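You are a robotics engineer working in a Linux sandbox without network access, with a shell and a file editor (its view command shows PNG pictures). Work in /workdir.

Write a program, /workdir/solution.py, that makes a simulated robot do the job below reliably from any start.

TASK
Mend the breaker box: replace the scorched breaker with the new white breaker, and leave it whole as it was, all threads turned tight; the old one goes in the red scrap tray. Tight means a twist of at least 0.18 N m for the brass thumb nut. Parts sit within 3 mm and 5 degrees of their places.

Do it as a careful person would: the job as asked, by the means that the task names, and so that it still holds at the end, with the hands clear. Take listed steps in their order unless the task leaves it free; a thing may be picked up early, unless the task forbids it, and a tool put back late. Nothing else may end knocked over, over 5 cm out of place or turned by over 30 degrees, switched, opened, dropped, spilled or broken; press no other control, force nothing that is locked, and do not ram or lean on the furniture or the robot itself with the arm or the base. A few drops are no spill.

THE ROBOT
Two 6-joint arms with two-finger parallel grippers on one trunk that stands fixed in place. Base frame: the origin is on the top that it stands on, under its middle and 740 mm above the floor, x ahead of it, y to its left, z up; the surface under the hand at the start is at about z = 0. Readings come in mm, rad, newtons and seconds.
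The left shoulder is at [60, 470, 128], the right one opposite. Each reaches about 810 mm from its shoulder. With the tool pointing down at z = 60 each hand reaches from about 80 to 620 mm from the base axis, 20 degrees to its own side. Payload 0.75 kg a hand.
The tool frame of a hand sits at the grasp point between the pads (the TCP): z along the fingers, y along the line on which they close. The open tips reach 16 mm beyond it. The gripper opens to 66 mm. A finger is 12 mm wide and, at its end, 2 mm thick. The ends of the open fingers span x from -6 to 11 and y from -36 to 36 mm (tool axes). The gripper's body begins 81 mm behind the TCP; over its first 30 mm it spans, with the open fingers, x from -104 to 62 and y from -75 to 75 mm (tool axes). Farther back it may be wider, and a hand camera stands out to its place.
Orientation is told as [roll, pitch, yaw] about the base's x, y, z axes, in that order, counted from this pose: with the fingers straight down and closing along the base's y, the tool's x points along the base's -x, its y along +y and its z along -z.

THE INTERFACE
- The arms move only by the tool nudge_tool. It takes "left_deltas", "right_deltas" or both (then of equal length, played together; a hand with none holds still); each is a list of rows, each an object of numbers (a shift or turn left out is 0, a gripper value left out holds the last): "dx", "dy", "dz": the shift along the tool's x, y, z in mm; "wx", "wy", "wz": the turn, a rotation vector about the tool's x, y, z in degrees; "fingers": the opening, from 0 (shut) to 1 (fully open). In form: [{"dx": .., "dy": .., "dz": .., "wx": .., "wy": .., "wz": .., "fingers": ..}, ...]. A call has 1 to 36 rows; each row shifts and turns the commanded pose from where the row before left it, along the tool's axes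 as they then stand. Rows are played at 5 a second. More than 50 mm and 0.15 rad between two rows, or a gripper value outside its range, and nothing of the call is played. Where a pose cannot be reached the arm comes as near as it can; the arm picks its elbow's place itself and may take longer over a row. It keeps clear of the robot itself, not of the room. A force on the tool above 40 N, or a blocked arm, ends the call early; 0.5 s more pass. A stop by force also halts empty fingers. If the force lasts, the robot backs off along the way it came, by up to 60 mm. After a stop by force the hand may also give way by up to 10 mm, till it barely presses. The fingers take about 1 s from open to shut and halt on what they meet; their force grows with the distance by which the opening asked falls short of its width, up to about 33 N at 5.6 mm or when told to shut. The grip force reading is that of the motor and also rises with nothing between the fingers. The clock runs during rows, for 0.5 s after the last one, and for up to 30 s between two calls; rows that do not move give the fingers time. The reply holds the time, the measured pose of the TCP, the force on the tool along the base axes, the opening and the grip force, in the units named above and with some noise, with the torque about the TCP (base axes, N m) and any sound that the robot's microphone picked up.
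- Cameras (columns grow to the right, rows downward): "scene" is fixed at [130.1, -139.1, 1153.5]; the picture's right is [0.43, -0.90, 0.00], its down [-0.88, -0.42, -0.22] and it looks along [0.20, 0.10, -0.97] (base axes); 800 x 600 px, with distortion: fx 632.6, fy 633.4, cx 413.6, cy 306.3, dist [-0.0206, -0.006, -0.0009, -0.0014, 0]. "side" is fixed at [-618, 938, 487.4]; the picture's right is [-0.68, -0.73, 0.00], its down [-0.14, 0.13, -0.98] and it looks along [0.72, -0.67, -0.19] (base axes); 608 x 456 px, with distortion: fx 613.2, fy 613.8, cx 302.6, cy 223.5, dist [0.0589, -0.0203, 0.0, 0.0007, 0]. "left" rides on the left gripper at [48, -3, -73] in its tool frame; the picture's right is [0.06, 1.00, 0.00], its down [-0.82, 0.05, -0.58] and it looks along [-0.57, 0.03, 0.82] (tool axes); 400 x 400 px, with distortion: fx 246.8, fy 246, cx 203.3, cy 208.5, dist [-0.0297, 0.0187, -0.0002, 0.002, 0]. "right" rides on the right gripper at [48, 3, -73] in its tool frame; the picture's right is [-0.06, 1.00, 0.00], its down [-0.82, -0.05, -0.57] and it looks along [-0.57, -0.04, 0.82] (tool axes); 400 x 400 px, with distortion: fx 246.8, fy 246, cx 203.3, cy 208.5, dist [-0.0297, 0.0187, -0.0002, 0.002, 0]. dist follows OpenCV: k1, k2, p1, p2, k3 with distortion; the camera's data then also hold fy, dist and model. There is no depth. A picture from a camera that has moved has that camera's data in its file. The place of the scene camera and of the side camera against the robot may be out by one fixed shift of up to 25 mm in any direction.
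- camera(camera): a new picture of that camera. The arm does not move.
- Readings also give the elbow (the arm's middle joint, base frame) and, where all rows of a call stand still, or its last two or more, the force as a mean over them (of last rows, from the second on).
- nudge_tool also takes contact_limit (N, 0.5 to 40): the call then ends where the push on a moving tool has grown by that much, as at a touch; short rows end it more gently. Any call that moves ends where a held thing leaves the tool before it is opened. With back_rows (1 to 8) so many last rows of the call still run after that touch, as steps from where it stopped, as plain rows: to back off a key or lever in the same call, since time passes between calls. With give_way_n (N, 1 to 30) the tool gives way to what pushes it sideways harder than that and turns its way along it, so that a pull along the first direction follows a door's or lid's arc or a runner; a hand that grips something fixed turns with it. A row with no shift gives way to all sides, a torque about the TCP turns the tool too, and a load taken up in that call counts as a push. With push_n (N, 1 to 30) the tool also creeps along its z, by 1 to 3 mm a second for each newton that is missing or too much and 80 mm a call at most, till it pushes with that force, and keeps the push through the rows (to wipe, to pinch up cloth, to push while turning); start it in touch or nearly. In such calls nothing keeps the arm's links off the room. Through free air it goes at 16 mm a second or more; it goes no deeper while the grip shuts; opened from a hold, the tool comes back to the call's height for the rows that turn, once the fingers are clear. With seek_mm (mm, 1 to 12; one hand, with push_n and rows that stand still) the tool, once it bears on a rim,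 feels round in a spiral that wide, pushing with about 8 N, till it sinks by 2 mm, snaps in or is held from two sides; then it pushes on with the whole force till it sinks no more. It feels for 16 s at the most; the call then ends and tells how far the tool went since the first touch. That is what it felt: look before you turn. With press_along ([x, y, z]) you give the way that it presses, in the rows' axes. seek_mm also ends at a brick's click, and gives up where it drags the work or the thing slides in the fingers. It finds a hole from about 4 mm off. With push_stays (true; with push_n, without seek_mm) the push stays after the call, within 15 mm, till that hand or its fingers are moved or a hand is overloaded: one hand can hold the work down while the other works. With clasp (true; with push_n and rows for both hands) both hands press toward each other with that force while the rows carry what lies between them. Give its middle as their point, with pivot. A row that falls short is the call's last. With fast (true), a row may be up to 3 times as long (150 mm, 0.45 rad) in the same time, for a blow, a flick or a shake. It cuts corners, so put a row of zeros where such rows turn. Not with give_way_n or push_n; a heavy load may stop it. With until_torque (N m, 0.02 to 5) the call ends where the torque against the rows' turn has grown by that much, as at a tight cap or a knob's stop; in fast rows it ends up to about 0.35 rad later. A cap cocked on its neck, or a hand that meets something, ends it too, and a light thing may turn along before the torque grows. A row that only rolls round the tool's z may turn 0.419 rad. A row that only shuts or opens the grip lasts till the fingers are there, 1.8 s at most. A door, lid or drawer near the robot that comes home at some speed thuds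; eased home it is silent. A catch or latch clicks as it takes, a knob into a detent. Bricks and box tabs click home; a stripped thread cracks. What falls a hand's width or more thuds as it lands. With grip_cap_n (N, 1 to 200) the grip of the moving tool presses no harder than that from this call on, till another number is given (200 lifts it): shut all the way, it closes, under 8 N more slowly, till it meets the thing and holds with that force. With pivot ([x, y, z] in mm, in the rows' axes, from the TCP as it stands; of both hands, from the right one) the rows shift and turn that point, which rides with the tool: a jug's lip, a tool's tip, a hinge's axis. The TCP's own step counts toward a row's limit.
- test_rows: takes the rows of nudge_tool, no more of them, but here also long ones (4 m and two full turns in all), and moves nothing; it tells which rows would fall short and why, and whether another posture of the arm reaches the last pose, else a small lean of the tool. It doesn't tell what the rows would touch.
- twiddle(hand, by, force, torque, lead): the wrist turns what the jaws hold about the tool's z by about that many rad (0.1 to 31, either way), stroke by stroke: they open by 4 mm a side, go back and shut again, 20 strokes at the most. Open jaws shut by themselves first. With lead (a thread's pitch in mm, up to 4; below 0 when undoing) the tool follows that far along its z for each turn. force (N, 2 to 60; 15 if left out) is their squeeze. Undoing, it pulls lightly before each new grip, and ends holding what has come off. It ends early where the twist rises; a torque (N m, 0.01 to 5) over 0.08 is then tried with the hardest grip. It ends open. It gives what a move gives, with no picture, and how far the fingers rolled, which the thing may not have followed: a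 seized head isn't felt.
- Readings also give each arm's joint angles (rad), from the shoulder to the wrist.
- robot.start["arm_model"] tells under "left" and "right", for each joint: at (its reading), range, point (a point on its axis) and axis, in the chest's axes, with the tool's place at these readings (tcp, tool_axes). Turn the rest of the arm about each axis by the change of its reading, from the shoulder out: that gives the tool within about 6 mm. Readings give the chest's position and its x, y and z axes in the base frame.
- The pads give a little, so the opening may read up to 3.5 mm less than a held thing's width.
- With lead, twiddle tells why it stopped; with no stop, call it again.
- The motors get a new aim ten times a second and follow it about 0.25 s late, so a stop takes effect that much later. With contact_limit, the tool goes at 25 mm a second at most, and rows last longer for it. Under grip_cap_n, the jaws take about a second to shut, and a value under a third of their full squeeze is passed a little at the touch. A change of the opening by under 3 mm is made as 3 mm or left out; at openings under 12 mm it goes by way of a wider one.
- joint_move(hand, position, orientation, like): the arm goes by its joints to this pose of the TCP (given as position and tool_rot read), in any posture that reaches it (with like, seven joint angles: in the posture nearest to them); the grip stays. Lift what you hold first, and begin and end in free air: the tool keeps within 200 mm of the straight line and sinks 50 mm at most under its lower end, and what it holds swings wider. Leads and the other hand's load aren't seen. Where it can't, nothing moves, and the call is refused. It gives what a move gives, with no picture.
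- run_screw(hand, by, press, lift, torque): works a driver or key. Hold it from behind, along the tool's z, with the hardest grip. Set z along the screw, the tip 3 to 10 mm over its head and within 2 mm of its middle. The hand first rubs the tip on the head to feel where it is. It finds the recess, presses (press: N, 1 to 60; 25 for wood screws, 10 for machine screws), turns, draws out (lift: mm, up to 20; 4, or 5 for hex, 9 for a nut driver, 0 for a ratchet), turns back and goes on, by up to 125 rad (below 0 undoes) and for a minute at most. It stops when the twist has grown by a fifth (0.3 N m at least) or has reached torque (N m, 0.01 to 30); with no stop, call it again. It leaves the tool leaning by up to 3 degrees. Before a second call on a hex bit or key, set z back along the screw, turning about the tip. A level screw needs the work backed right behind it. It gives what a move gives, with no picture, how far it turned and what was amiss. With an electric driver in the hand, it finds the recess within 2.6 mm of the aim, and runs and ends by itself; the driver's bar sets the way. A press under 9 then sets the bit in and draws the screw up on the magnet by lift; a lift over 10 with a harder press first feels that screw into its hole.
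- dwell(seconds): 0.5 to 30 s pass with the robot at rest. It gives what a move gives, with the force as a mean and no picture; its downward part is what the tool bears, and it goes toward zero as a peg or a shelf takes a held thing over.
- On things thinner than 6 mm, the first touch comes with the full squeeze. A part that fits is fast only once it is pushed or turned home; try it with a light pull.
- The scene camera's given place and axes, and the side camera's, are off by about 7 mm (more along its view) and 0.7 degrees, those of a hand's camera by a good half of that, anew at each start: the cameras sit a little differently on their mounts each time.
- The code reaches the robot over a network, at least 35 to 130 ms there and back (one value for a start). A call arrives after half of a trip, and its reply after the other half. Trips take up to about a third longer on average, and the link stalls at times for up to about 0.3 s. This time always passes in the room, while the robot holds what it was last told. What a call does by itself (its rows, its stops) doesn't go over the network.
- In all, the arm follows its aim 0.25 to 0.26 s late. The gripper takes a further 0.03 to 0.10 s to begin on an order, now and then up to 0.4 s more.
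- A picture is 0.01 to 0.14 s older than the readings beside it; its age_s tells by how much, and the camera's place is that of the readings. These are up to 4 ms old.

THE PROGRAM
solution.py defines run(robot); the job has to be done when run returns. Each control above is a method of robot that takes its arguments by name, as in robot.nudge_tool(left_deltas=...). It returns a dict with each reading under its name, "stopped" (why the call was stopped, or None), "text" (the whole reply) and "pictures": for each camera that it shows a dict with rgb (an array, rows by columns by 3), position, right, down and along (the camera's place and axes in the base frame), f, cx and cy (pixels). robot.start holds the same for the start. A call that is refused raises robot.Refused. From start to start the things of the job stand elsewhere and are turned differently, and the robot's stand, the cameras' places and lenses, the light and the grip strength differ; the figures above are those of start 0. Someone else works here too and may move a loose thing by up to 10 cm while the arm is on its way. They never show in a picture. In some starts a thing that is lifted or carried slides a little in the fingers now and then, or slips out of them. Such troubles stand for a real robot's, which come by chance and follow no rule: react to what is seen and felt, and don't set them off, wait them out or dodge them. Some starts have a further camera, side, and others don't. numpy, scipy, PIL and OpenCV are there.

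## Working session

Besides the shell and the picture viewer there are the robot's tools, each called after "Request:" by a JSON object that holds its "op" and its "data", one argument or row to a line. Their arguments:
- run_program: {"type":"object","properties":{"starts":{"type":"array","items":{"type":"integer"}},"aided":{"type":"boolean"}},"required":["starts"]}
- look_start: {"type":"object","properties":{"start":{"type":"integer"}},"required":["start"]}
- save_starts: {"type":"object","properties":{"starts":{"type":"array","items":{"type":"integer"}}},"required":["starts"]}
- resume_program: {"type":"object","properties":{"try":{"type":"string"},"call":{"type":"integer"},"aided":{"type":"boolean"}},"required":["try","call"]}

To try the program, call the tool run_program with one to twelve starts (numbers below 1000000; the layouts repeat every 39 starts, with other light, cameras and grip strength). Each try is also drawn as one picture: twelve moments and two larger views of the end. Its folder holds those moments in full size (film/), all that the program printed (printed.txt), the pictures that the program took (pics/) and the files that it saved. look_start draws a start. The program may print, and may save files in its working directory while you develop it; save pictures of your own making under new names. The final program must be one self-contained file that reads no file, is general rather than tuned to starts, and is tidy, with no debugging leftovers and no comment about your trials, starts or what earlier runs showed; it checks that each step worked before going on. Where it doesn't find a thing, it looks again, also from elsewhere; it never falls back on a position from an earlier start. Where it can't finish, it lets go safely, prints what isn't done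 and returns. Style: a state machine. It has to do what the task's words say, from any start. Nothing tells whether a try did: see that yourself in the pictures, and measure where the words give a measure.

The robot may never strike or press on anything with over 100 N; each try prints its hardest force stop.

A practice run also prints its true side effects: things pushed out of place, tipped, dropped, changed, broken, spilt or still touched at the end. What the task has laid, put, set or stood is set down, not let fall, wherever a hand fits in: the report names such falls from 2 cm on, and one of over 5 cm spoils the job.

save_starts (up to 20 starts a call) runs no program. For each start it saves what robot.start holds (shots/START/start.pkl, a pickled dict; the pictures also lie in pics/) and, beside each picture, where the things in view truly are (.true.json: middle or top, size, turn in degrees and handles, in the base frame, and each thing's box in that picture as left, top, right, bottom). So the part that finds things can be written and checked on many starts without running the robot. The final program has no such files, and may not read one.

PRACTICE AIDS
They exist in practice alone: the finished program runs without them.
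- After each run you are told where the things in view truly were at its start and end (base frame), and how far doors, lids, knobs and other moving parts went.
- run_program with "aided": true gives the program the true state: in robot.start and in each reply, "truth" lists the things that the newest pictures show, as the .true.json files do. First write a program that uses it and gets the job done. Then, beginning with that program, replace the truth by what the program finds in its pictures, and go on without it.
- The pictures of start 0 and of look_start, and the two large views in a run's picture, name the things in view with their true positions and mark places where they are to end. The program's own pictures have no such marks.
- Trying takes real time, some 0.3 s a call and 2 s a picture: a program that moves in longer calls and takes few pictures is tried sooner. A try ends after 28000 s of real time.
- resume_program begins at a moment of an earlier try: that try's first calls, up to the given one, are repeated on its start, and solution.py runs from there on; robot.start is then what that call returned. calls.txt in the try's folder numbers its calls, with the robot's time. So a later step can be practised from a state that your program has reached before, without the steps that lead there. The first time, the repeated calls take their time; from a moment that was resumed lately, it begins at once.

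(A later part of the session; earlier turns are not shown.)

```bash
cd /workdir; wc -l dev/*.py; cat dev/head.py dev/geom.py; cat dev/bx.sh
```

```text
    59 dev/dv.py
   103 dev/geom.py
   379 dev/hand.py
    16 dev/head.py
   631 dev/job.py
    10 dev/lg.py
    13 dev/mont.py
   314 dev/parts.py
    13 dev/sub.py
   365 dev/vis.py
   111 dev/xl.py
  2014 total
"""Replace the scorched breaker in the breaker box.

The thumb nuts, the cover and the busbar come off and are parked, the scorched breaker goes into the scrap tray, and
the box is built up again round the new breaker.  The arms are soft, so every close move is corrected by the hand's
camera, which fits edge models of the parts to its pictures.  The state machine is the class Job at the end.
"""
import collections
import functools
import itertools
import math

import cv2
import numpy as np
from scipy.optimize import least_squares
from scipy.spatial.transform import Rotation

# --------------------------------------------------------------------------
# Poses are 4 x 4 matrices in mm.  A twist is [shift, rotation vector].
# --------------------------------------------------------------------------
TOOL_DOWN = np.diag([-1.0, 1.0, -1.0])
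inv = np.linalg.inv


def pose(place=(0, 0, 0), axes=None):
    T = np.eye(4)
    T[:3, 3] = place
    if axes is not None:
        T[:3, :3] = axes
    return T


def turn(vector):
    return Rotation.from_rotvec(vector).as_matrix()


def turn_vector(axes):
    return Rotation.from_matrix(axes).as_rotvec()


def turned(x=0.0, y=0.0, z=0.0):
    """A pure turn, by a rotation vector in degrees."""
    return pose(axes=turn(np.radians((x, y, z))))


def flat(x, y, z, yaw=0.0):
    """Pose of a level thing; yaw in degrees."""
    return pose((x, y, z)) @ turned(z=yaw)


def hand_pose(x, y, z, yaw):
    """Tool pose with the fingers down."""
    return flat(x, y, z, yaw) @ pose(axes=TOOL_DOWN)


def apply(T, points):
    return np.asarray(points, float) @ T[:3, :3].T + T[:3, 3]


def from_twist(v):
    return pose(v[:3], turn(v[3:]))


def to_twist(T):
    return np.r_[T[:3, 3], turn_vector(T[:3, :3])]


def raised(T, height):
    return pose((0, 0, height)) @ T


def backed(T, distance):
    """A tool pose drawn back along its fingers."""
    return T @ pose((0, 0, -distance))


def swung(T, point, vector):
    """T turned about a point by a rotation vector, both in the frame that T is given in."""
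    return pose(point, turn(vector)) @ pose(-np.asarray(point, float)) @ T


def yaw_of(T):
    return math.degrees(math.atan2(T[1, 0] - T[0, 1], T[0, 0] + T[1, 1]))


def hand_yaw(T):
    return yaw_of(T @ pose(axes=TOOL_DOWN))


def tilt_of(T):
    return math.degrees(math.acos(np.clip(T[2, 2], -1, 1)))


def hand_tilt(T):
    return 180 - tilt_of(T)


def apart(one, other):
    """Distance and angle in degrees between two poses."""
    twist = to_twist(inv(one) @ other)
    return np.linalg.norm(twist[:3]), math.degrees(np.linalg.norm(twist[3:]))


def wrap(degrees):
    return (degrees + 180) % 360 - 180


def spread(shift, angle):
    """Standard deviations of a twist, from mm and degrees."""
    return np.r_[np.broadcast_to(shift, 3), np.radians(np.broadcast_to(angle, 3))]


def unit(vectors):
    return vectors / np.maximum(np.linalg.norm(vectors, axis=-1, keepdims=True), 1e-9)


def lattice(*ranges):
    return np.array(list(itertools.product(*ranges)), float)


#!/bin/bash
# dev build:  [X=extra.py] bx.sh [run state[#k] [then]]
cd /workdir; (cat dev/head.py dev/geom.py; echo; echo; cat dev/vis.py; echo; echo; cat dev/hand.py; echo; echo; cat dev/parts.py; echo; echo; cat dev/job.py dev/xl.py; python3 - $1 $2 $3 <<'Q'
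import sys,pickle,base64
a=sys.argv[1:]
if a:
    nm,_,k=a[1].partition('#')
    m=[m for m in pickle.load(open('runs/%s/marks.pkl'%a[0],'rb')) if m[0]==nm][int(k or 0)]
    print('RESUME=%r'%base64.b64encode(pickle.dumps((m[0].split(':')[0],)+m[1:]))); print('THEN=%r'%(a[2] if len(a)>2 else None)); print('resume',a[0],'call',m[1],file=sys.stderr)
else: print('RESUME=None')
Q
[ -n "$X" ] && cat $X) > solution.py; python3 -m py_compile solution.py
```

```bash
cd /workdir; cat dev/hand.py
```

```text
# --------------------------------------------------------------------------
# Moving: a hand with soft joints whose readings are corrected by its camera.
# --------------------------------------------------------------------------
FULL_OPENING = 66.0
FINGER_EDGES = (((8.4, 1.9, 15.9), (13.4, 12.7, -8.8), 14),      # outline of one finger; y from its pad
                ((8.4, -0.1, 15.9), (-1.4, -0.1, 15.9), 6),
                ((-1.4, -0.1, 15.9), (-22.1, 5.7, -40.8), 22))
FINGER_HULL = np.array([(9.6, -1, 17), (-3, -1, 17), (-28, 6, -50), (-28, 60, -50), (19, 60, -50), (19, 28, -32)])
HAND_BODY = lattice(np.linspace(-104, 62, 12), np.linspace(-75, 75, 11), (-74, -111))    # with a margin
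MOUNTS = {"left": pose((48, -3, -73), turn((-0.4902, -0.4611, 1.4598))),
          "right": pose((48, 3, -73), turn((-0.4691, -0.4983, 1.5745)))}
JOINTS = [0, 1, 3, 4, 5, 6]
JOINT_PLAY = np.radians([0.15, 0.8, 0.55, 0.14, 0.3, 0.2])       # how far a joint trails its aim, at first guess
JOINT_JERK = np.radians([0.05, 0.14, 0.12, 0.07, 0.12, 0.14])    # scatter of a step that goes on the same way
JOINT_STILL = np.radians([0.015, 0.03, 0.03, 0.05, 0.04, 0.08])  # smaller steps are left out
JOINT_PACE = np.array([0.06, 0.06, 0.08, 0.12, 0.12, 0.13])      # rad a row through free air
ELBOW_ROOM = 30.0                                                # how far an elbow may stand out beyond its shoulder
CRUISE = 106.0                                                   # nothing on the table is this tall
SLIDE = 15.0                                                     # how far a load may slide down in the fingers
BLOCKED = 27.0                                                   # N, more than the joints' friction makes
STILL = {"dx": 0.0}


class Trouble(Exception):
    """A step did not work."""


def hand_points(opening):
    """Points on the fingers and the body of a hand, in its tool frame."""
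    tip, root = lattice((-3, 3, 9), (0, 3), (16,)), lattice((-40, -8, 25), (0, 42), (-80,))
    finger = np.linspace(tip, root, 25).reshape(-1, 3) + (0, opening / 2, 0)
    return np.vstack([finger, finger * (1, -1, 1), HAND_BODY])


class Kinematics:
    def __init__(self, start, side):
        model, chest = start["arm_model"][side], pose(start["chest position"], np.array(start["chest axes"]).T)
        self.at, self.range = np.array(model["at"])[JOINTS], np.array(model["range"])[JOINTS]
        self.points = apply(chest, model["point"])[JOINTS]
        self.axes = unit(np.array(model["axis"])[JOINTS] @ chest[:3, :3].T)
        self.tool = chest @ pose(model["tcp"], Rotation.from_matrix(np.array(model["tool_axes"]).T).as_matrix())
        self.shoulder = self.points[1]
        self.mirror = np.sign(self.axes[0, 2])                   # the sense of the first and the last joint

    def forward(self, angles):
        """The tool's pose, its slope by each joint, and the elbow's place."""
        T, axes, points = np.eye(4), [], []
        for axis, point, spin in zip(self.axes, self.points, turn(self.axes * (angles - self.at)[:, None])):
            axes.append(T[:3, :3] @ axis)
            points.append(apply(T, point))
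            T = T @ pose(point - spin @ point, spin)
        T = T @ self.tool
        return T, np.hstack([np.cross(axes, T[:3, 3] - np.array(points)), axes]).T, points[2]

    def inverse(self, goal, angles):
        """Joint angles near the given ones for a tool pose, or None."""
        for _ in range(40):
            T, slope, _ = self.forward(angles)
            miss = np.r_[goal[:3, 3] - T[:3, 3], turn_vector(goal[:3, :3] @ T[:3, :3].T)]
            if np.abs(miss / spread(0.01, 0.002)).max() < 1:
                return angles
            step = np.linalg.lstsq(slope, miss, rcond=None)[0]
            angles = angles + step * min(1.0, 0.35 / np.abs(step).max())
        return None

    def allows(self, angles, margin=0.03):
        return (angles is not None and (angles > self.range[:, 0] + margin).all() and (angles < self.range[:, 1] - margin).all()
                and abs(self.forward(angles)[2][1]) < abs(self.shoulder[1]) + ELBOW_ROOM)


class Hand:
    def __init__(self, robot, side):
        self.robot, self.side = robot, side
        self.arm = Kinematics(robot.start, side)
        self.mount = MOUNTS[side]
        self.shift, self.tilt = np.zeros(3), np.eye(3)       # true pose against the read one
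        self.width_offset = 0.0
        self.sag, self.play = np.zeros(6), JOINT_PLAY.copy()  # aim less angle is the sag plus or less the play
        self.lag_doubt = np.array([np.diag([play, 0.3 * play]) ** 2 for play in JOINT_PLAY])
        self.going = np.zeros(6)                             # the way each joint went last; 0 amid its play
        self.load, self.grip, self.grasp = None, None, None  # the part held, how, and its pose in the tool frame
        self.upright = None                                  # the z of that part in the tool frame as it was taken
        self.pops, self.snaps = 0, 0                         # catches heard to open and to shut
        self.read(robot.start)
        self.aim = self.angles.copy()

    def read(self, reply):
        self.reply = reply
        axes = Rotation.from_euler("xyz", reply[self.side + "_tool_rot"]).as_matrix() @ TOOL_DOWN
        self.reading = pose(reply[self.side + "_position"], axes)
        rounded = np.array(reply[self.side + "_joint angles"])[JOINTS]
        exact = self.arm.inverse(self.reading, rounded)
        self.angles = rounded if exact is None else exact
        self.width = reply[self.side + "_grip_width"] + self.width_offset
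        self.force = np.array(reply[self.side + "_contact_force"])
        self.twist = reply[self.side + "_wrist_torque"][2]

    @property
    def pose(self):
        return self.as_true(self.reading)

    @property
    def wrist(self):
        """The roll of the wrist in degrees, clockwise as seen from above."""
        return self.arm.mirror * math.degrees(self.angles[5])

    @property
    def carried(self):
        return [] if self.load is None else [(self.load.solid, self.pose @ self.grasp)]

    def holds(self):
        return abs(self.width + 1.5 - self.grip.width) < 4

    def squared_grasp(self):
        """The grasp as the pads force it to be: its slide along them and its turn about their axis are all that is kept."""
        slip = to_twist(pose(-PADS) @ self.grasp @ self.grip.pose @ pose(PADS)) * (1, 0, 1, 0, 1, 0)
        return pose(PADS) @ from_twist(slip) @ pose(-PADS) @ inv(self.grip.pose)

    def as_true(self, T):
        return pose(T[:3, 3] + self.shift, self.tilt @ T[:3, :3])

    def as_read(self, T):
        return pose(T[:3, 3] - self.shift, self.tilt.T @ T[:3, :3])

    def correct(self, true_pose):
        self.shift = true_pose[:3, 3] - self.reading[:3, 3]
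        self.tilt = turn(turn_vector(true_pose[:3, :3] @ self.reading[:3, :3].T))

    # ---- planning ----

    def distance(self, point):
        return np.linalg.norm((point - self.arm.shoulder)[:2])

    def posture(self, goal, near=None):
        """The joint angles with the elbow up that give a true pose, or None."""
        goal = self.as_read(goal)
        if near is None:
            heading = math.atan2(*(goal[:3, 3] - self.arm.shoulder)[1::-1])
            roll = math.radians(wrap(math.degrees(heading) - hand_yaw(goal)))
            near = np.array([self.arm.mirror * heading, 0.3, 1.5, 0.0, 1.35, self.arm.mirror * roll])
        angles = self.arm.inverse(goal, near)
        return angles if self.arm.allows(angles) else None

    def reach(self, goal, near=None, most=30):
        """The goal with the fingers leant, from or toward the shoulder, as little as the arm asks, and its posture."""
        axis = np.cross(unit((goal[:3, 3] - self.arm.shoulder) * (1, 1, 0)), (0, 0, 1))
        for lean in np.radians(sorted(range(-most, most + 1, 2), key=abs)):
            leant = swung(goal, goal[:3, 3], lean * axis)
            angles = self.posture(leant, near)
            if angles is not None and angles[2] > 0.4:
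                return leant, angles
        raise Trouble("the %s hand cannot reach %s" % (self.side, goal[:3, 3].round()))

    def reaches(self, goal, most=0):
        try:
            return self.reach(goal, most=most) is not None
        except Trouble:
            return False

    def way_to(self, goal, step, angle_step=5.5):
        """Joint angles along the straight way to a true pose, turning round the side that the wrist allows."""
        goal, start = self.as_read(goal), self.reading
        spin = turn_vector(goal[:3, :3] @ start[:3, :3].T)
        line = goal[:3, 3] - start[:3, 3]
        size = np.linalg.norm(spin)
        for spin in (spin, spin * (1 - 2 * math.pi / size)) if size > 0.5 else (spin,):
            count = max(1, math.ceil(np.linalg.norm(line) / step), math.ceil(np.degrees(np.linalg.norm(spin)) / angle_step))
            way = [self.angles]
            for part in np.arange(1, count + 1) / count:
                way.append(self.arm.inverse(pose(start[:3, 3] + part * line, turn(part * spin) @ start[:3, :3]), way[-1]))
                if not self.arm.allows(way[-1]):
                    break
            else:
                return way[1:]
        return None

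    # ---- moving ----

    def call(self, rows, **options):
        """Play rows; returns why they stopped early, or None."""
        self.read(self.robot.nudge_tool(**{self.side + "_deltas": rows}, **options))
        heard = self.reply.get("heard") or ""
        self.pops, self.snaps = self.pops + heard.count("pop"), self.snaps + heard.count("snap")
        stop = self.reply["stopped"] or next((key for key in self.reply if "out of reach" in key), None)
        if stop:
            self.aim, self.going = self.slack(), np.zeros(6)
        return stop

    def slack(self):
        """The aim that leaves each joint amid its play."""
        return self.angles + self.sag

    def rows_to(self, aim):
        def rows_for(change):
            twist = to_twist(change)
            if np.linalg.norm(twist[:3]) > 48 or np.linalg.norm(twist[3:]) > 0.145:
                half = from_twist(twist / 2)
                return rows_for(half) + rows_for(inv(half) @ change)
            return [dict(zip(("dx", "dy", "dz", "wx", "wy", "wz"), np.r_[twist[:3], np.degrees(twist[3:])].tolist()))]

        before, self.aim = self.aim, aim
        return rows_for(inv(self.arm.forward(before)[0]) @ self.arm.forward(aim)[0])

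    def follow(self, way, rest=0, free=True, **options):
        """Pass through joint angles, each joint's aim leading by its play."""
        if way is None:
            raise Trouble("the %s hand cannot reach its goal" % self.side)
        before, at, going, rows = self.angles, self.angles, np.zeros(6), []
        for angles in way:
            moving = np.abs(angles - at) > JOINT_STILL
            going, at = np.where(moving, np.sign(angles - at), going), np.where(moving, angles, at)
            rows += self.rows_to(np.where(moving, angles + self.sag + going * self.play, self.aim))
        self.going = np.where(going == 0, self.going, going)
        rows += [STILL] * rest
        for first in range(0, len(rows), 36):
            stop = self.call(rows[first:first + 36], **options)
            if stop:
                raise Trouble("the %s hand was stopped: %s" % (self.side, stop))
        if free:
            self.learn_play(going, self.angles - before)

    def learn_play(self, going, gone):
        """A Kalman step on the sag and the play of each joint that was told to go."""
        self.lag_doubt[:, 0, 0] += ((0.1 + 2.5 * np.abs(gone).max()) * JOINT_PLAY) ** 2
        self.lag_doubt[:, 1, 1] += (0.04 * JOINT_PLAY) ** 2
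        for j in np.flatnonzero(going):
            way, doubt = going[j], self.lag_doubt[j]
            surprise = self.aim[j] - self.angles[j] - self.sag[j] - way * self.play[j]
            if -0.003 < gone[j] * way < JOINT_STILL[j]:
                surprise = way * max(way * surprise + JOINT_JERK[j], 0.0)
            linked = doubt @ (1, way)
            gain = linked / (linked @ (1, way) + JOINT_JERK[j] ** 2)
            self.sag[j] += gain[0] * surprise
            self.play[j] = np.clip(self.play[j] + gain[1] * surprise, 0.4 * JOINT_PLAY[j], 1.8 * JOINT_PLAY[j])
            doubt -= np.outer(gain, linked)

    def move(self, goal, step=30.0, **options):
        """Go straight to a true pose."""
        self.follow(self.way_to(goal, step), **options)

    def travel(self, goal, **options):
        """Rise, and go over all things on the table to a goal or to above it, all joints turning evenly."""
        points = hand_points(self.width)
        if self.load is not None:
            points = np.vstack([points, apply(self.grasp, self.load.shell) + (0, 0, SLIDE)])

        def lack(T):
            return max(0.0, CRUISE - apply(T, points)[:, 2].min())

        for tries in itertools.count():
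            if lack(self.pose) < 5:
                break
            if tries > 3:
                raise Trouble("the %s hand does not rise" % self.side)
            heights = np.arange(lack(self.pose) + 2, 0, -20)[::-1]
            self.follow([self.reach(raised(self.pose, height), self.angles)[1] for height in heights])
        way, end = [], self.reach(raised(goal, lack(goal)))[1]
        for angles in np.linspace(self.angles, end, math.ceil(np.abs((end - self.angles) / JOINT_PACE).max()) + 2)[1:]:
            T = self.as_true(self.arm.forward(angles)[0])
            way.append(self.reach(raised(T, lack(T)), angles)[1] if lack(T) > 2 else angles)
        self.follow(way, **options)

    def miss(self, goal, point=(0, 0, 0)):
        """The twist that would bring a point of the tool to where the goal has it."""
        now = self.pose
        return np.r_[apply(goal, point) - apply(now, point), turn_vector(goal[:3, :3] @ now[:3, :3].T)]

    def adjust(self, goal, limits, point=(0, 0, 0), **options):
        """One small move toward a goal, by those joints that bring more than they scatter."""
        slope = self.arm.forward(self.angles)[1]
        slope[:3] += np.cross(slope[3:].T, self.pose[:3, :3] @ point).T
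        slope, miss = slope / limits[:, None], self.miss(goal, point) / limits

        def plan(used):
            step = np.linalg.lstsq(slope * used, miss, rcond=1e-7)[0] * used
            scatter = np.where(step * self.going > 0, JOINT_JERK, JOINT_JERK + 0.15 * JOINT_PLAY) * used
            return ((miss - slope @ step) ** 2).sum() + ((slope * scatter) ** 2).sum(), step

        step = min(map(plan, np.array(list(itertools.product((0, 1), repeat=6)))[1:]), key=lambda each: each[0])[1]
        self.follow([self.angles + step * min(1.0, 0.12 / np.abs(step).max())], **options)

    def settle(self, goal, across=1.0, height=2.0, angle=0.8, point=(0, 0, 0)):
        """Adjust until the hand is within these limits of the goal; they widen if that takes long."""
        limits = spread((across, across, height), angle)
        for tries in range(16):
            miss = self.miss(goal, point) / limits
            if max(np.hypot(*miss[:2]), abs(miss[2]), np.linalg.norm(miss[3:])) <= 1 + 0.012 * tries ** 2:
                return
            if np.linalg.norm(self.force) > BLOCKED:
                break
            self.adjust(goal, limits, point)
        raise Trouble("the %s hand does not get to its goal" % self.side)

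    def push(self, force, way=(0, 0, -1), rows=8, **options):
        """Creep along a way, in the base frame, till the hand pushes with this force; the aim then leads by 1 mm a newton."""
        if not self.call([STILL] * rows, push_n=force, press_along=(way @ self.pose[:3, :3]).tolist(), **options):
            aim, slack = self.arm.forward(self.aim)[0], self.arm.forward(self.slack())[0]
            crept = np.multiply(way, 3 + force - (aim - slack)[:3, 3] @ way)
            self.aim, self.going = self.arm.inverse(pose(crept) @ aim, self.aim), np.zeros(6)

    def fingers_row(self, opening):
        return {"fingers": opening / FULL_OPENING}

    def roll_rows(self, degrees, step=23.5):
        """Rows that turn the wrist alone; above 0 is clockwise as seen from above."""
        count = max(1, math.ceil(abs(degrees) / step))
        self.aim[5] += self.arm.mirror * math.radians(degrees)
        self.going[5] = self.arm.mirror * np.sign(degrees)
        return [{"wz": degrees / count}] * count

    def relax_rows(self):
        """Rows that take the strain off the joints, so that a jolt moves none of them."""
        self.going = np.zeros(6)
        return self.rows_to(self.slack())

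    def open(self, opening):
        self.load = None
        self.call([self.fingers_row(min(opening, FULL_OPENING)), STILL])

    def shut(self, force):
        self.call(self.relax_rows() + [self.fingers_row(0), STILL], grip_cap_n=force)

    # ---- its camera ----

    def look(self):
        view = View(self.robot.camera(camera=self.side)["pictures"][self.side], self.pose @ self.mount)
        finger = FINGER_HULL + (0, self.width / 2, 0)
        view.free[view.shadow([apply(self.pose, finger * (1, side, 1)) for side in (-1, 1)])] = 0
        return view

    def find_camera(self):
        """Fit the camera's place on the hand to the outline of the fingers at three openings; tells whether it fits."""
        shots = []
        for opening in (18.0, 42.0, FULL_OPENING):
            self.open(opening)
            self.call([STILL])
            shots.append((View(self.robot.camera(camera=self.side)["pictures"][self.side]), self.width - self.width_offset))
        parts = [np.linspace(0.15, 0.9, count)[:, None] for *_, count in FINGER_EDGES]
        line = np.vstack([np.add(a, part * np.subtract(b, a)) for (a, b, _), part in zip(FINGER_EDGES, parts)])
        along = np.vstack([np.tile(unit(np.subtract(b, a)), (count, 1)) for a, b, count in FINGER_EDGES])

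        def both(points, width=0.0):
            return np.vstack([(points + (0, width / 2, 0)) * (1, side, 1) for side in (-1, 1)])

        def outline(view, width, v):
            view.camera = pose(v[:3] + MOUNTS[self.side][:3, 3], turn(v[3:6]) @ MOUNTS[self.side][:3, :3])
            pixels, normals = view.normals(both(line, width + v[6]), both(along))
            inside = view.project(both(np.tile((-3.0, 10.0, -10.0), (len(line), 1)), width))
            return pixels, normals * np.sign(((pixels - inside) * normals).sum(1, keepdims=True))

        def misses(v):
            return np.concatenate([((outline(*shot, v)[0] - found) * normals).sum(1)
                                   for shot, (found, normals) in zip(shots, edges)])

        doubt, v = np.r_[spread(4.0, 0.25), 0.4], np.zeros(7)
        grid = np.stack(np.meshgrid(*[np.arange(-15, 15.1, 1.5)] * 3), -1).reshape(-1, 1, 3)
        score = 0.0
        for view, width in shots:
            normals = outline(view, width, v)[1]
            pixels = view.project((both(line, width) - grid).reshape(-1, 3)).reshape(len(grid), -1, 2)
            rise = view.colours_at(pixels + 4 * normals).max(2) - view.colours_at(pixels - 4 * normals).max(2)
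            score = score + np.clip(rise, -20, 60).sum(1)
        v[:3] = grid[score.argmax(), 0]
        for reach in (7, 4, 2):
            edges = []
            for view, width in shots:
                pixels, normals = outline(view, width, v)
                offsets, steps = view.steps(pixels, normals, reach)[:2]
                rise = np.maximum(steps.mean(2), 0)
                weight = rise ** 4 * (np.abs(offsets - offsets[rise.argmax(1), None]) < 2.1) + 1e-9
                edges.append((pixels + normals * ((weight @ offsets) / weight.sum(1))[:, None], normals))
            v = least_squares(lambda v: np.r_[np.arcsinh(misses(v) / 0.4), 0.5 * v / doubt], v, x_scale=doubt).x
        if (np.abs(misses(v)) < 0.7).mean() < 0.7:
            return False
        outline(*shots[0], v)
        self.mount, self.width_offset = shots[0][0].camera, v[6]
        return True
```

```bash
cd /workdir; cat -n dev/job.py | sed -n 1,330p
```

```text
     1	# --------------------------------------------------------------------------
     2	# The job.
     3	# --------------------------------------------------------------------------
     4	FULL_GRIP = 200.0
     5	NUT_OPENING = 34.0
     6	STROKE = 324.0                                         # degrees that the wrist turns a nut at a time
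     7	SEATED, TIGHT = 0.17, 0.33                             # N m at the wrist, its friction included
     8	HAND_DOUBT = spread(3, 1.5)
     9	SLIDE_DOUBT = spread((0.05, 0.05, 3), 0.05)             # of a load, about the pads
    10	GRASP_DOUBT = spread((0.5, 0.3, 3), (1, 0.7, 0.5))
    11	KNOCKED_DOUBT = spread((0.5, 0.3, 3), (1, 4, 0.5))
    12	LEANING_DOUBT = spread((1, 0.3, 3), (0.5, 8, 0.5))
    13	BUSBAR_LEANS = (-14, 14, -28, 28)
    14	EDGE_GAP = 12.0                                        # the busbar is set on its pins and slid to lean on the board
    15	MOST_MISSES, MOST_TROUBLES = 4, 24
    16	
    17	
    18	class Job:
    19	    """The state machine.  Each state is a method that does one step, checks it and returns the next state."""
    20	
    21	    def __init__(self, robot):
    22	        self.robot, self.bench = robot, Bench()
    23	        self.hands = {side: Hand(robot, side) for side in ("left", "right")}
    24	        self.hand, self.part = self.hands["right"], None       # the hand at work, and what it works on
    25	        self.prepared = False
    26	        self.scene_fix = pose()                                # corrects the given place of the scene camera
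    27	        self.false_pops = 0                                    # heard, with no part found loose
    28	        self.troubles = 0
    29	
    30	    @property
    31	    def slack_catches(self):
    32	        """How many more catches were heard to open than should be open."""
    33	        return sum(hand.pops - hand.snaps for hand in self.hands.values()) - self.false_pops - self.bench.open_catches()
    34	
    35	    def step(self, state):
    36	        try:
    37	            return state()
    38	        except (Trouble, self.robot.Refused) as trouble:
    39	            print("Trouble: %s." % trouble)
    40	            self.troubles += 1
    41	            if state == self.give_up:
    42	                return self.report
    43	            return self.recover if self.troubles < MOST_TROUBLES else self.give_up
    44	
    45	    # ---- states ----
    46	
    47	    def choose(self):
    48	        bench, hand = self.bench, self.hand
    49	        if not self.prepared:
    50	            return self.prepare
    51	        if bench.box is None:
    52	            return self.find_box
    53	        if hand.load is not None:
    54	            self.part = hand.load
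    55	            if self.part is bench.old and not bench.tray.lost:
    56	                return self.scrap
    57	            fits = hand.grip.fitting and hand is self.own_hand(self.part) and self.part.misses < MOST_MISSES
    58	            return self.insert if fits and self.part is bench.due() is not bench.old else self.park
    59	        self.part = next((thing for thing in (*bench.parts, bench.tray) if thing.lost), None)
    60	        if self.part is not None:
    61	            return self.search
    62	        self.part = next((part for part in bench.parts if part.astray), None)
    63	        if self.part is not None:
    64	            return self.take
    65	        if self.slack_catches > 0 and bench.old.done:
    66	            return self.fasten
    67	        self.part = bench.due()
    68	        if self.part is None:
    69	            return self.finish
    70	        if self.part.is_nut and self.part.seat is not None:
    71	            if bench.old.seat is None:
    72	                return self.screw_down
    73	            if not self.part.loosened:
    74	                return self.unscrew
    75	        return self.take
    76	
    77	    def prepare(self):
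    78	        """Learn where each camera sits on its hand."""
    79	        for hand in self.hands.values():
    80	            self.use(hand)
    81	            side = np.sign(hand.arm.shoulder[1])
    82	            for x, y, z in ((310, 440, 290), (330, 250, 220), (180, 220, 220)):
    83	                hand.travel(hand_pose(x, side * y, z, 0))
    84	                if hand.find_camera():
    85	                    break
    86	            else:
    87	                raise Trouble("the %s camera does not show its fingers" % hand.side)
    88	        self.prepared = True
    89	        return self.choose
    90	
    91	    def find_box(self):
    92	        """The hand's camera tells where the box is, the scene camera how it is turned."""
    93	        bench, overview = self.bench, self.overview()
    94	        seen = self.find(bench.case)
    95	        rough = flat(*seen[:2, 3], 0, yaw_of(seen))
    96	        guesses = [rough @ turned(z=yaw) for yaw in (-6, -3, 0, 3, 6)]
    97	        above = align(overview, bench.case.solid, guesses, spread((25, 25, 15), (0.7, 0.7, 4)), 60, [(BOARD, rough)])
    98	        level = flat(0, 0, 0, yaw_of(above.pose if merit(above) > 0.45 else rough))
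    99	        tcp = self.hand.pose[:3, 3]
   100	        middle = tcp + apply(level, seen[:3, :3].T @ (seen[:3, 3] - tcp))
   101	        bench.case.place = pose((*middle[:2], 0)) @ level
   102	        self.hand.correct(bench.box @ inv(seen) @ self.hand.pose)
   103	        if merit(above) > 0.45:
   104	            self.scene_fix = bench.box @ inv(above.pose)
   105	        return self.choose
   106	
   107	    def search(self):
   108	        self.bench.note(self.part, self.find(self.part))
   109	        return self.choose
   110	
   111	    def unscrew(self):
   112	        nut = self.part
   113	        self.go_to_nut(nut)
   114	        for _ in range(max(1, math.ceil((THREAD_LENGTH + 0.25 - nut.height) * 360 / STROKE))):
   115	            self.stroke(nut, -STROKE, FULL_GRIP if nut.height < 0.8 else 22)
   116	        self.leave_nut(nut)
   117	        if nut.height < THREAD_LENGTH - 1.2:
   118	            raise Trouble("the %s has not come up" % nut.name)
   119	        nut.loosened = True
   120	        return self.choose
   121	
   122	    def take(self):
   123	        bench, part = self.bench, self.part
   124	        planned = bench.pose_of(part)
   125	        hand, grip, opening = self.plan_grip(part)
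   126	        self.use(hand)
   127	        hand.travel(backed(planned @ grip.pose, 60))
   128	        hand.open(opening)
   129	        for distance, height in ((60, 12), (26, 4), (0, 1.5)):
   130	            goal = hand.reach(backed(bench.pose_of(part) @ grip.pose, distance))[0]
   131	            hand.move(goal, step=6 + distance / 3)
   132	            view = self.look(wide=distance == 60)
   133	            if part.seat is None:
   134	                self.spot(part, view, needed=distance > 0)
   135	                if max(apart(planned, part.place)) > 20:
   136	                    hand.move(backed(hand.pose, 60 - distance))
   137	                    return self.choose
   138	            if distance < 60:
   139	                hand.settle(hand.reach(backed(bench.pose_of(part) @ grip.pose, distance))[0], 0.8, height)
   140	        hand.grip, hand.grasp = grip, inv(hand.pose) @ bench.pose_of(part)
   141	        hand.upright = hand.grasp[:3, 2]
   142	        hand.shut(FULL_GRIP)
   143	        if not hand.holds():
   144	            raise Trouble("the grip on the %s is not right" % part.name)
   145	        return self.lift
   146	
   147	    def lift(self):
   148	        hand, part = self.hand, self.part
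   149	        start, seat, place = hand.pose, part.seat, part.place
   150	        hand.load, part.seat, part.place, part.astray, part.misses = part, None, None, False, 0
   151	        hand.move(hand.reach(raised(start, 20))[0], step=3, free=False)
   152	        if hand.holds() and hand.pose[2, 3] < start[2, 3] + 5:
   153	            hand.call(hand.relax_rows())
   154	            hand.load, part.seat, part.place, part.loosened = None, seat, place, False
   155	            raise Trouble("the %s does not come up" % part.name)
   156	        if seat is not None:
   157	            hand.move(raised(start, max(part.entry + 10, 40) - (seat[2, 3] - part.home[2, 3])), step=8)
   158	        self.look()
   159	        return self.choose
   160	
   161	    def park(self):
   162	        bench, hand, part = self.bench, self.hand, self.part
   163	        spot = self.plan_spot(part)
   164	        hand.travel(spot @ inv(hand.grasp))
   165	        self.look(wide=True)
   166	        try:
   167	            hand.move(hand.reach(raised(spot, 24) @ inv(hand.grasp))[0], step=10, contact_limit=20)
   168	        except Trouble:
   169	            if hand.holds():
   170	                bench.strangers.append((part.solid, raised(spot, 40)))
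   171	            raise
   172	        self.look()
   173	        self.touch_down(spot)
   174	        if part is bench.busbar and tilt_of(spot) < 25:
   175	            hand.push(2, bench.box[:3, 0])
   176	        self.let_go(part)
   177	        self.confirm(part)
   178	        return self.choose
   179	
   180	    def scrap(self):
   181	        bench, hand, part = self.bench, self.hand, self.part
   182	        hand.travel(self.plan_spot(part) @ inv(hand.grasp) @ pose((35, 0, 0)))
   183	        self.spot(bench.tray, self.look(wide=True))
   184	        bench.note(bench.tray, bench.tray.place)
   185	        spot = self.plan_spot(part)
   186	        hand.move(hand.reach(raised(spot, 45) @ inv(hand.grasp))[0], step=15)
   187	        self.look()
   188	        self.touch_down(spot)
   189	        self.let_go(part)
   190	        self.check_tray()
   191	        return self.choose
   192	
   193	    def insert(self):
   194	        hand, part = self.hand, self.part
   195	        part.misses += 1
   196	        if part.is_nut:
   197	            hand.grasp = hand.grasp @ turned(z=hand_yaw(inv(hand.grasp)) - part.yaw)
   198	        hand.travel(self.over_home(part.entry + 18))
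   199	        self.look(wide=True)
   200	        hand.move(self.over_home(part.entry + 20), step=10)
   201	        for height, across in ((18, 1.2), (10, 0.8), (5, 0.5), (5, 0.5)):
   202	            self.look(needed=True)
   203	            hand.settle(self.over_home(part.entry + height), across, 2.0, across, hand.grasp[:3, 3])
   204	        if not self.sink():
   205	            hand.push(6, seek_mm=2)
   206	            if not self.sink():
   207	                hand.move(raised(hand.pose, part.entry + 12 - self.load_height()), step=6, free=False)
   208	                raise Trouble("the %s does not go into its place" % part.name)
   209	        return self.press_home
   210	
   211	    def press_home(self):
   212	        hand, part = self.hand, self.part
   213	        caught = part.catch is not None and (self.press() or self.slack_catches < 0)
   214	        if part.catch is None:
   215	            hand.push(2 if part.is_nut else 4, rows=12)
   216	        if not caught and not part.is_nut:
   217	            self.look()
   218	            if self.load_height() > 2.5:
   219	                raise Trouble("the %s does not go home" % part.name)
   220	        self.let_go(part)
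   221	        if caught or part.is_nut:
   222	            part.place, part.seat, part.done = None, raised(part.home, THREAD_LENGTH * part.is_nut), caught
   223	            return self.choose
   224	        self.confirm(part)
   225	        if part.seat is None or part.height > 0.9:
   226	            raise Trouble("the %s is not home" % part.name)
   227	        part.seat, part.done = raised(part.seat, -part.height), True
   228	        return self.choose
   229	
   230	    def fasten(self):
   231	        """A catch has opened that should be shut: see that the breakers are in line, and press each part that has one."""
   232	        bench, covered = self.bench, self.bench.cover.seat is not None
   233	        for part in (*bench.neighbours, bench.new, bench.busbar):
   234	            if not part.done or covered and part is bench.busbar:
   235	                continue
   236	            self.use(self.own_hand(part))
   237	            hand, goal = self.hand, bench.pose_of(part) @ hand_pose(*part.catch, 90) @ pose(-TIPS)
   238	            hand.travel(backed(goal, 50))
   239	            hand.open(FULL_OPENING)
   240	            view = self.look(wide=True, needed=True)
   241	            if not covered and part is not bench.busbar:
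   242	                part.place, part.seat = bench.pose_of(part), None
   243	                self.spot(part, view)
   244	                bench.note(part, part.place)
   245	                if part.seat is None:
   246	                    return self.choose
   247	            hand.open(0)
   248	            hand.move(backed(goal, 12), step=8)
   249	            self.look()
   250	            hand.settle(backed(goal, 8), 1.0, 2.5, 1.5, TIPS)
   251	            hand.push(2, rows=10)
   252	            self.press()
   253	            hand.move(backed(goal, 30), step=6)
   254	            part.seat = part.home
   255	            if self.slack_catches <= 0:
   256	                return self.choose
   257	        self.false_pops += self.slack_catches
   258	        return self.choose
   259	
   260	    def screw_down(self):
   261	        """Whole strokes while the nut is well above the cover, then steps that feel for it."""
   262	        nut = self.part
   263	        self.go_to_nut(nut)
   264	        for _ in range(12):
   265	            if nut.height > 2.1:
   266	                self.stroke(nut, STROKE, 22)
   267	            else:
   268	                self.grip_nut(nut, -STROKE / 2, 22)
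   269	                if self.turn_until(SEATED, [3, 3, 6] + [10] * 31, 1):
   270	                    return self.tighten
   271	            self.release_nut(nut)
   272	        raise Trouble("the %s does not go down" % nut.name)
   273	
   274	    def tighten(self):
   275	        hand, nut = self.hand, self.part
   276	        self.release_nut(nut)
   277	        self.grip_nut(nut, -20, FULL_GRIP, pose((-2.5, 0, 2)))
   278	        tight = self.turn_until(TIGHT, [3] * 15, 2)
   279	        hand.call(hand.relax_rows())
   280	        self.leave_nut(nut)
   281	        if not tight or nut.height > 1:
   282	            raise Trouble("the %s is not tight" % nut.name)
   283	        nut.done = True
   284	        return self.choose
   285	
   286	    def recover(self):
   287	        """Let go of what is fast, note what was lost, and draw back."""
   288	        hand = self.hand
   289	        hand.call(hand.relax_rows() + [STILL] * 3)
   290	        if hand.load is not None and not hand.holds():
   291	            hand.load.lose(hand.pose @ hand.grasp)
   292	            hand.load = None
   293	        if hand.load is None:
   294	            hand.open(hand.width + 10)
   295	        if hand.pose[2, 3] < CRUISE + 20:
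   296	            way_out = backed(hand.pose, 30) if hand.load is None else raised(hand.pose, 30)
   297	            hand.move(hand.reach(way_out, hand.angles)[0], step=6, free=False)
   298	        return self.choose
   299	
   300	    def give_up(self):
   301	        """Set down what is held, at a parking place or else right below, and draw back."""
   302	        hand = self.hand
   303	        if hand.load is not None and hand.holds():
   304	            self.part = hand.load
   305	            try:
   306	                self.park()
   307	            except Trouble:
   308	                for _ in range(3 * (hand.load is not None)):
   309	                    hand.push(3, rows=30)
   310	        hand.open(hand.width + 10)
   311	        self.rest()
   312	        return self.report
   313	
   314	    def finish(self):
   315	        """See that the scorched breaker still lies in the tray, and clear the hands."""
   316	        self.check_tray()
   317	        self.rest()
   318	        return self.report if self.bench.old.done else self.choose
   319	
   320	    def report(self):
   321	        left = [part.name for part in self.bench.parts if not part.done]
   322	        print("Not done: the %s." % ", the ".join(left) if left else "The breaker box is mended.")
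   323	        return None
   324	
   325	    # ---- looking ----
   326	
   327	    def look(self, wide=False, needed=False):
   328	        """A picture from the hand at work.  It corrects the lie of the load and, if it shows the box, the hand's pose."""
   329	        bench, hand = self.bench, self.hand
   330	        view = hand.look()
```

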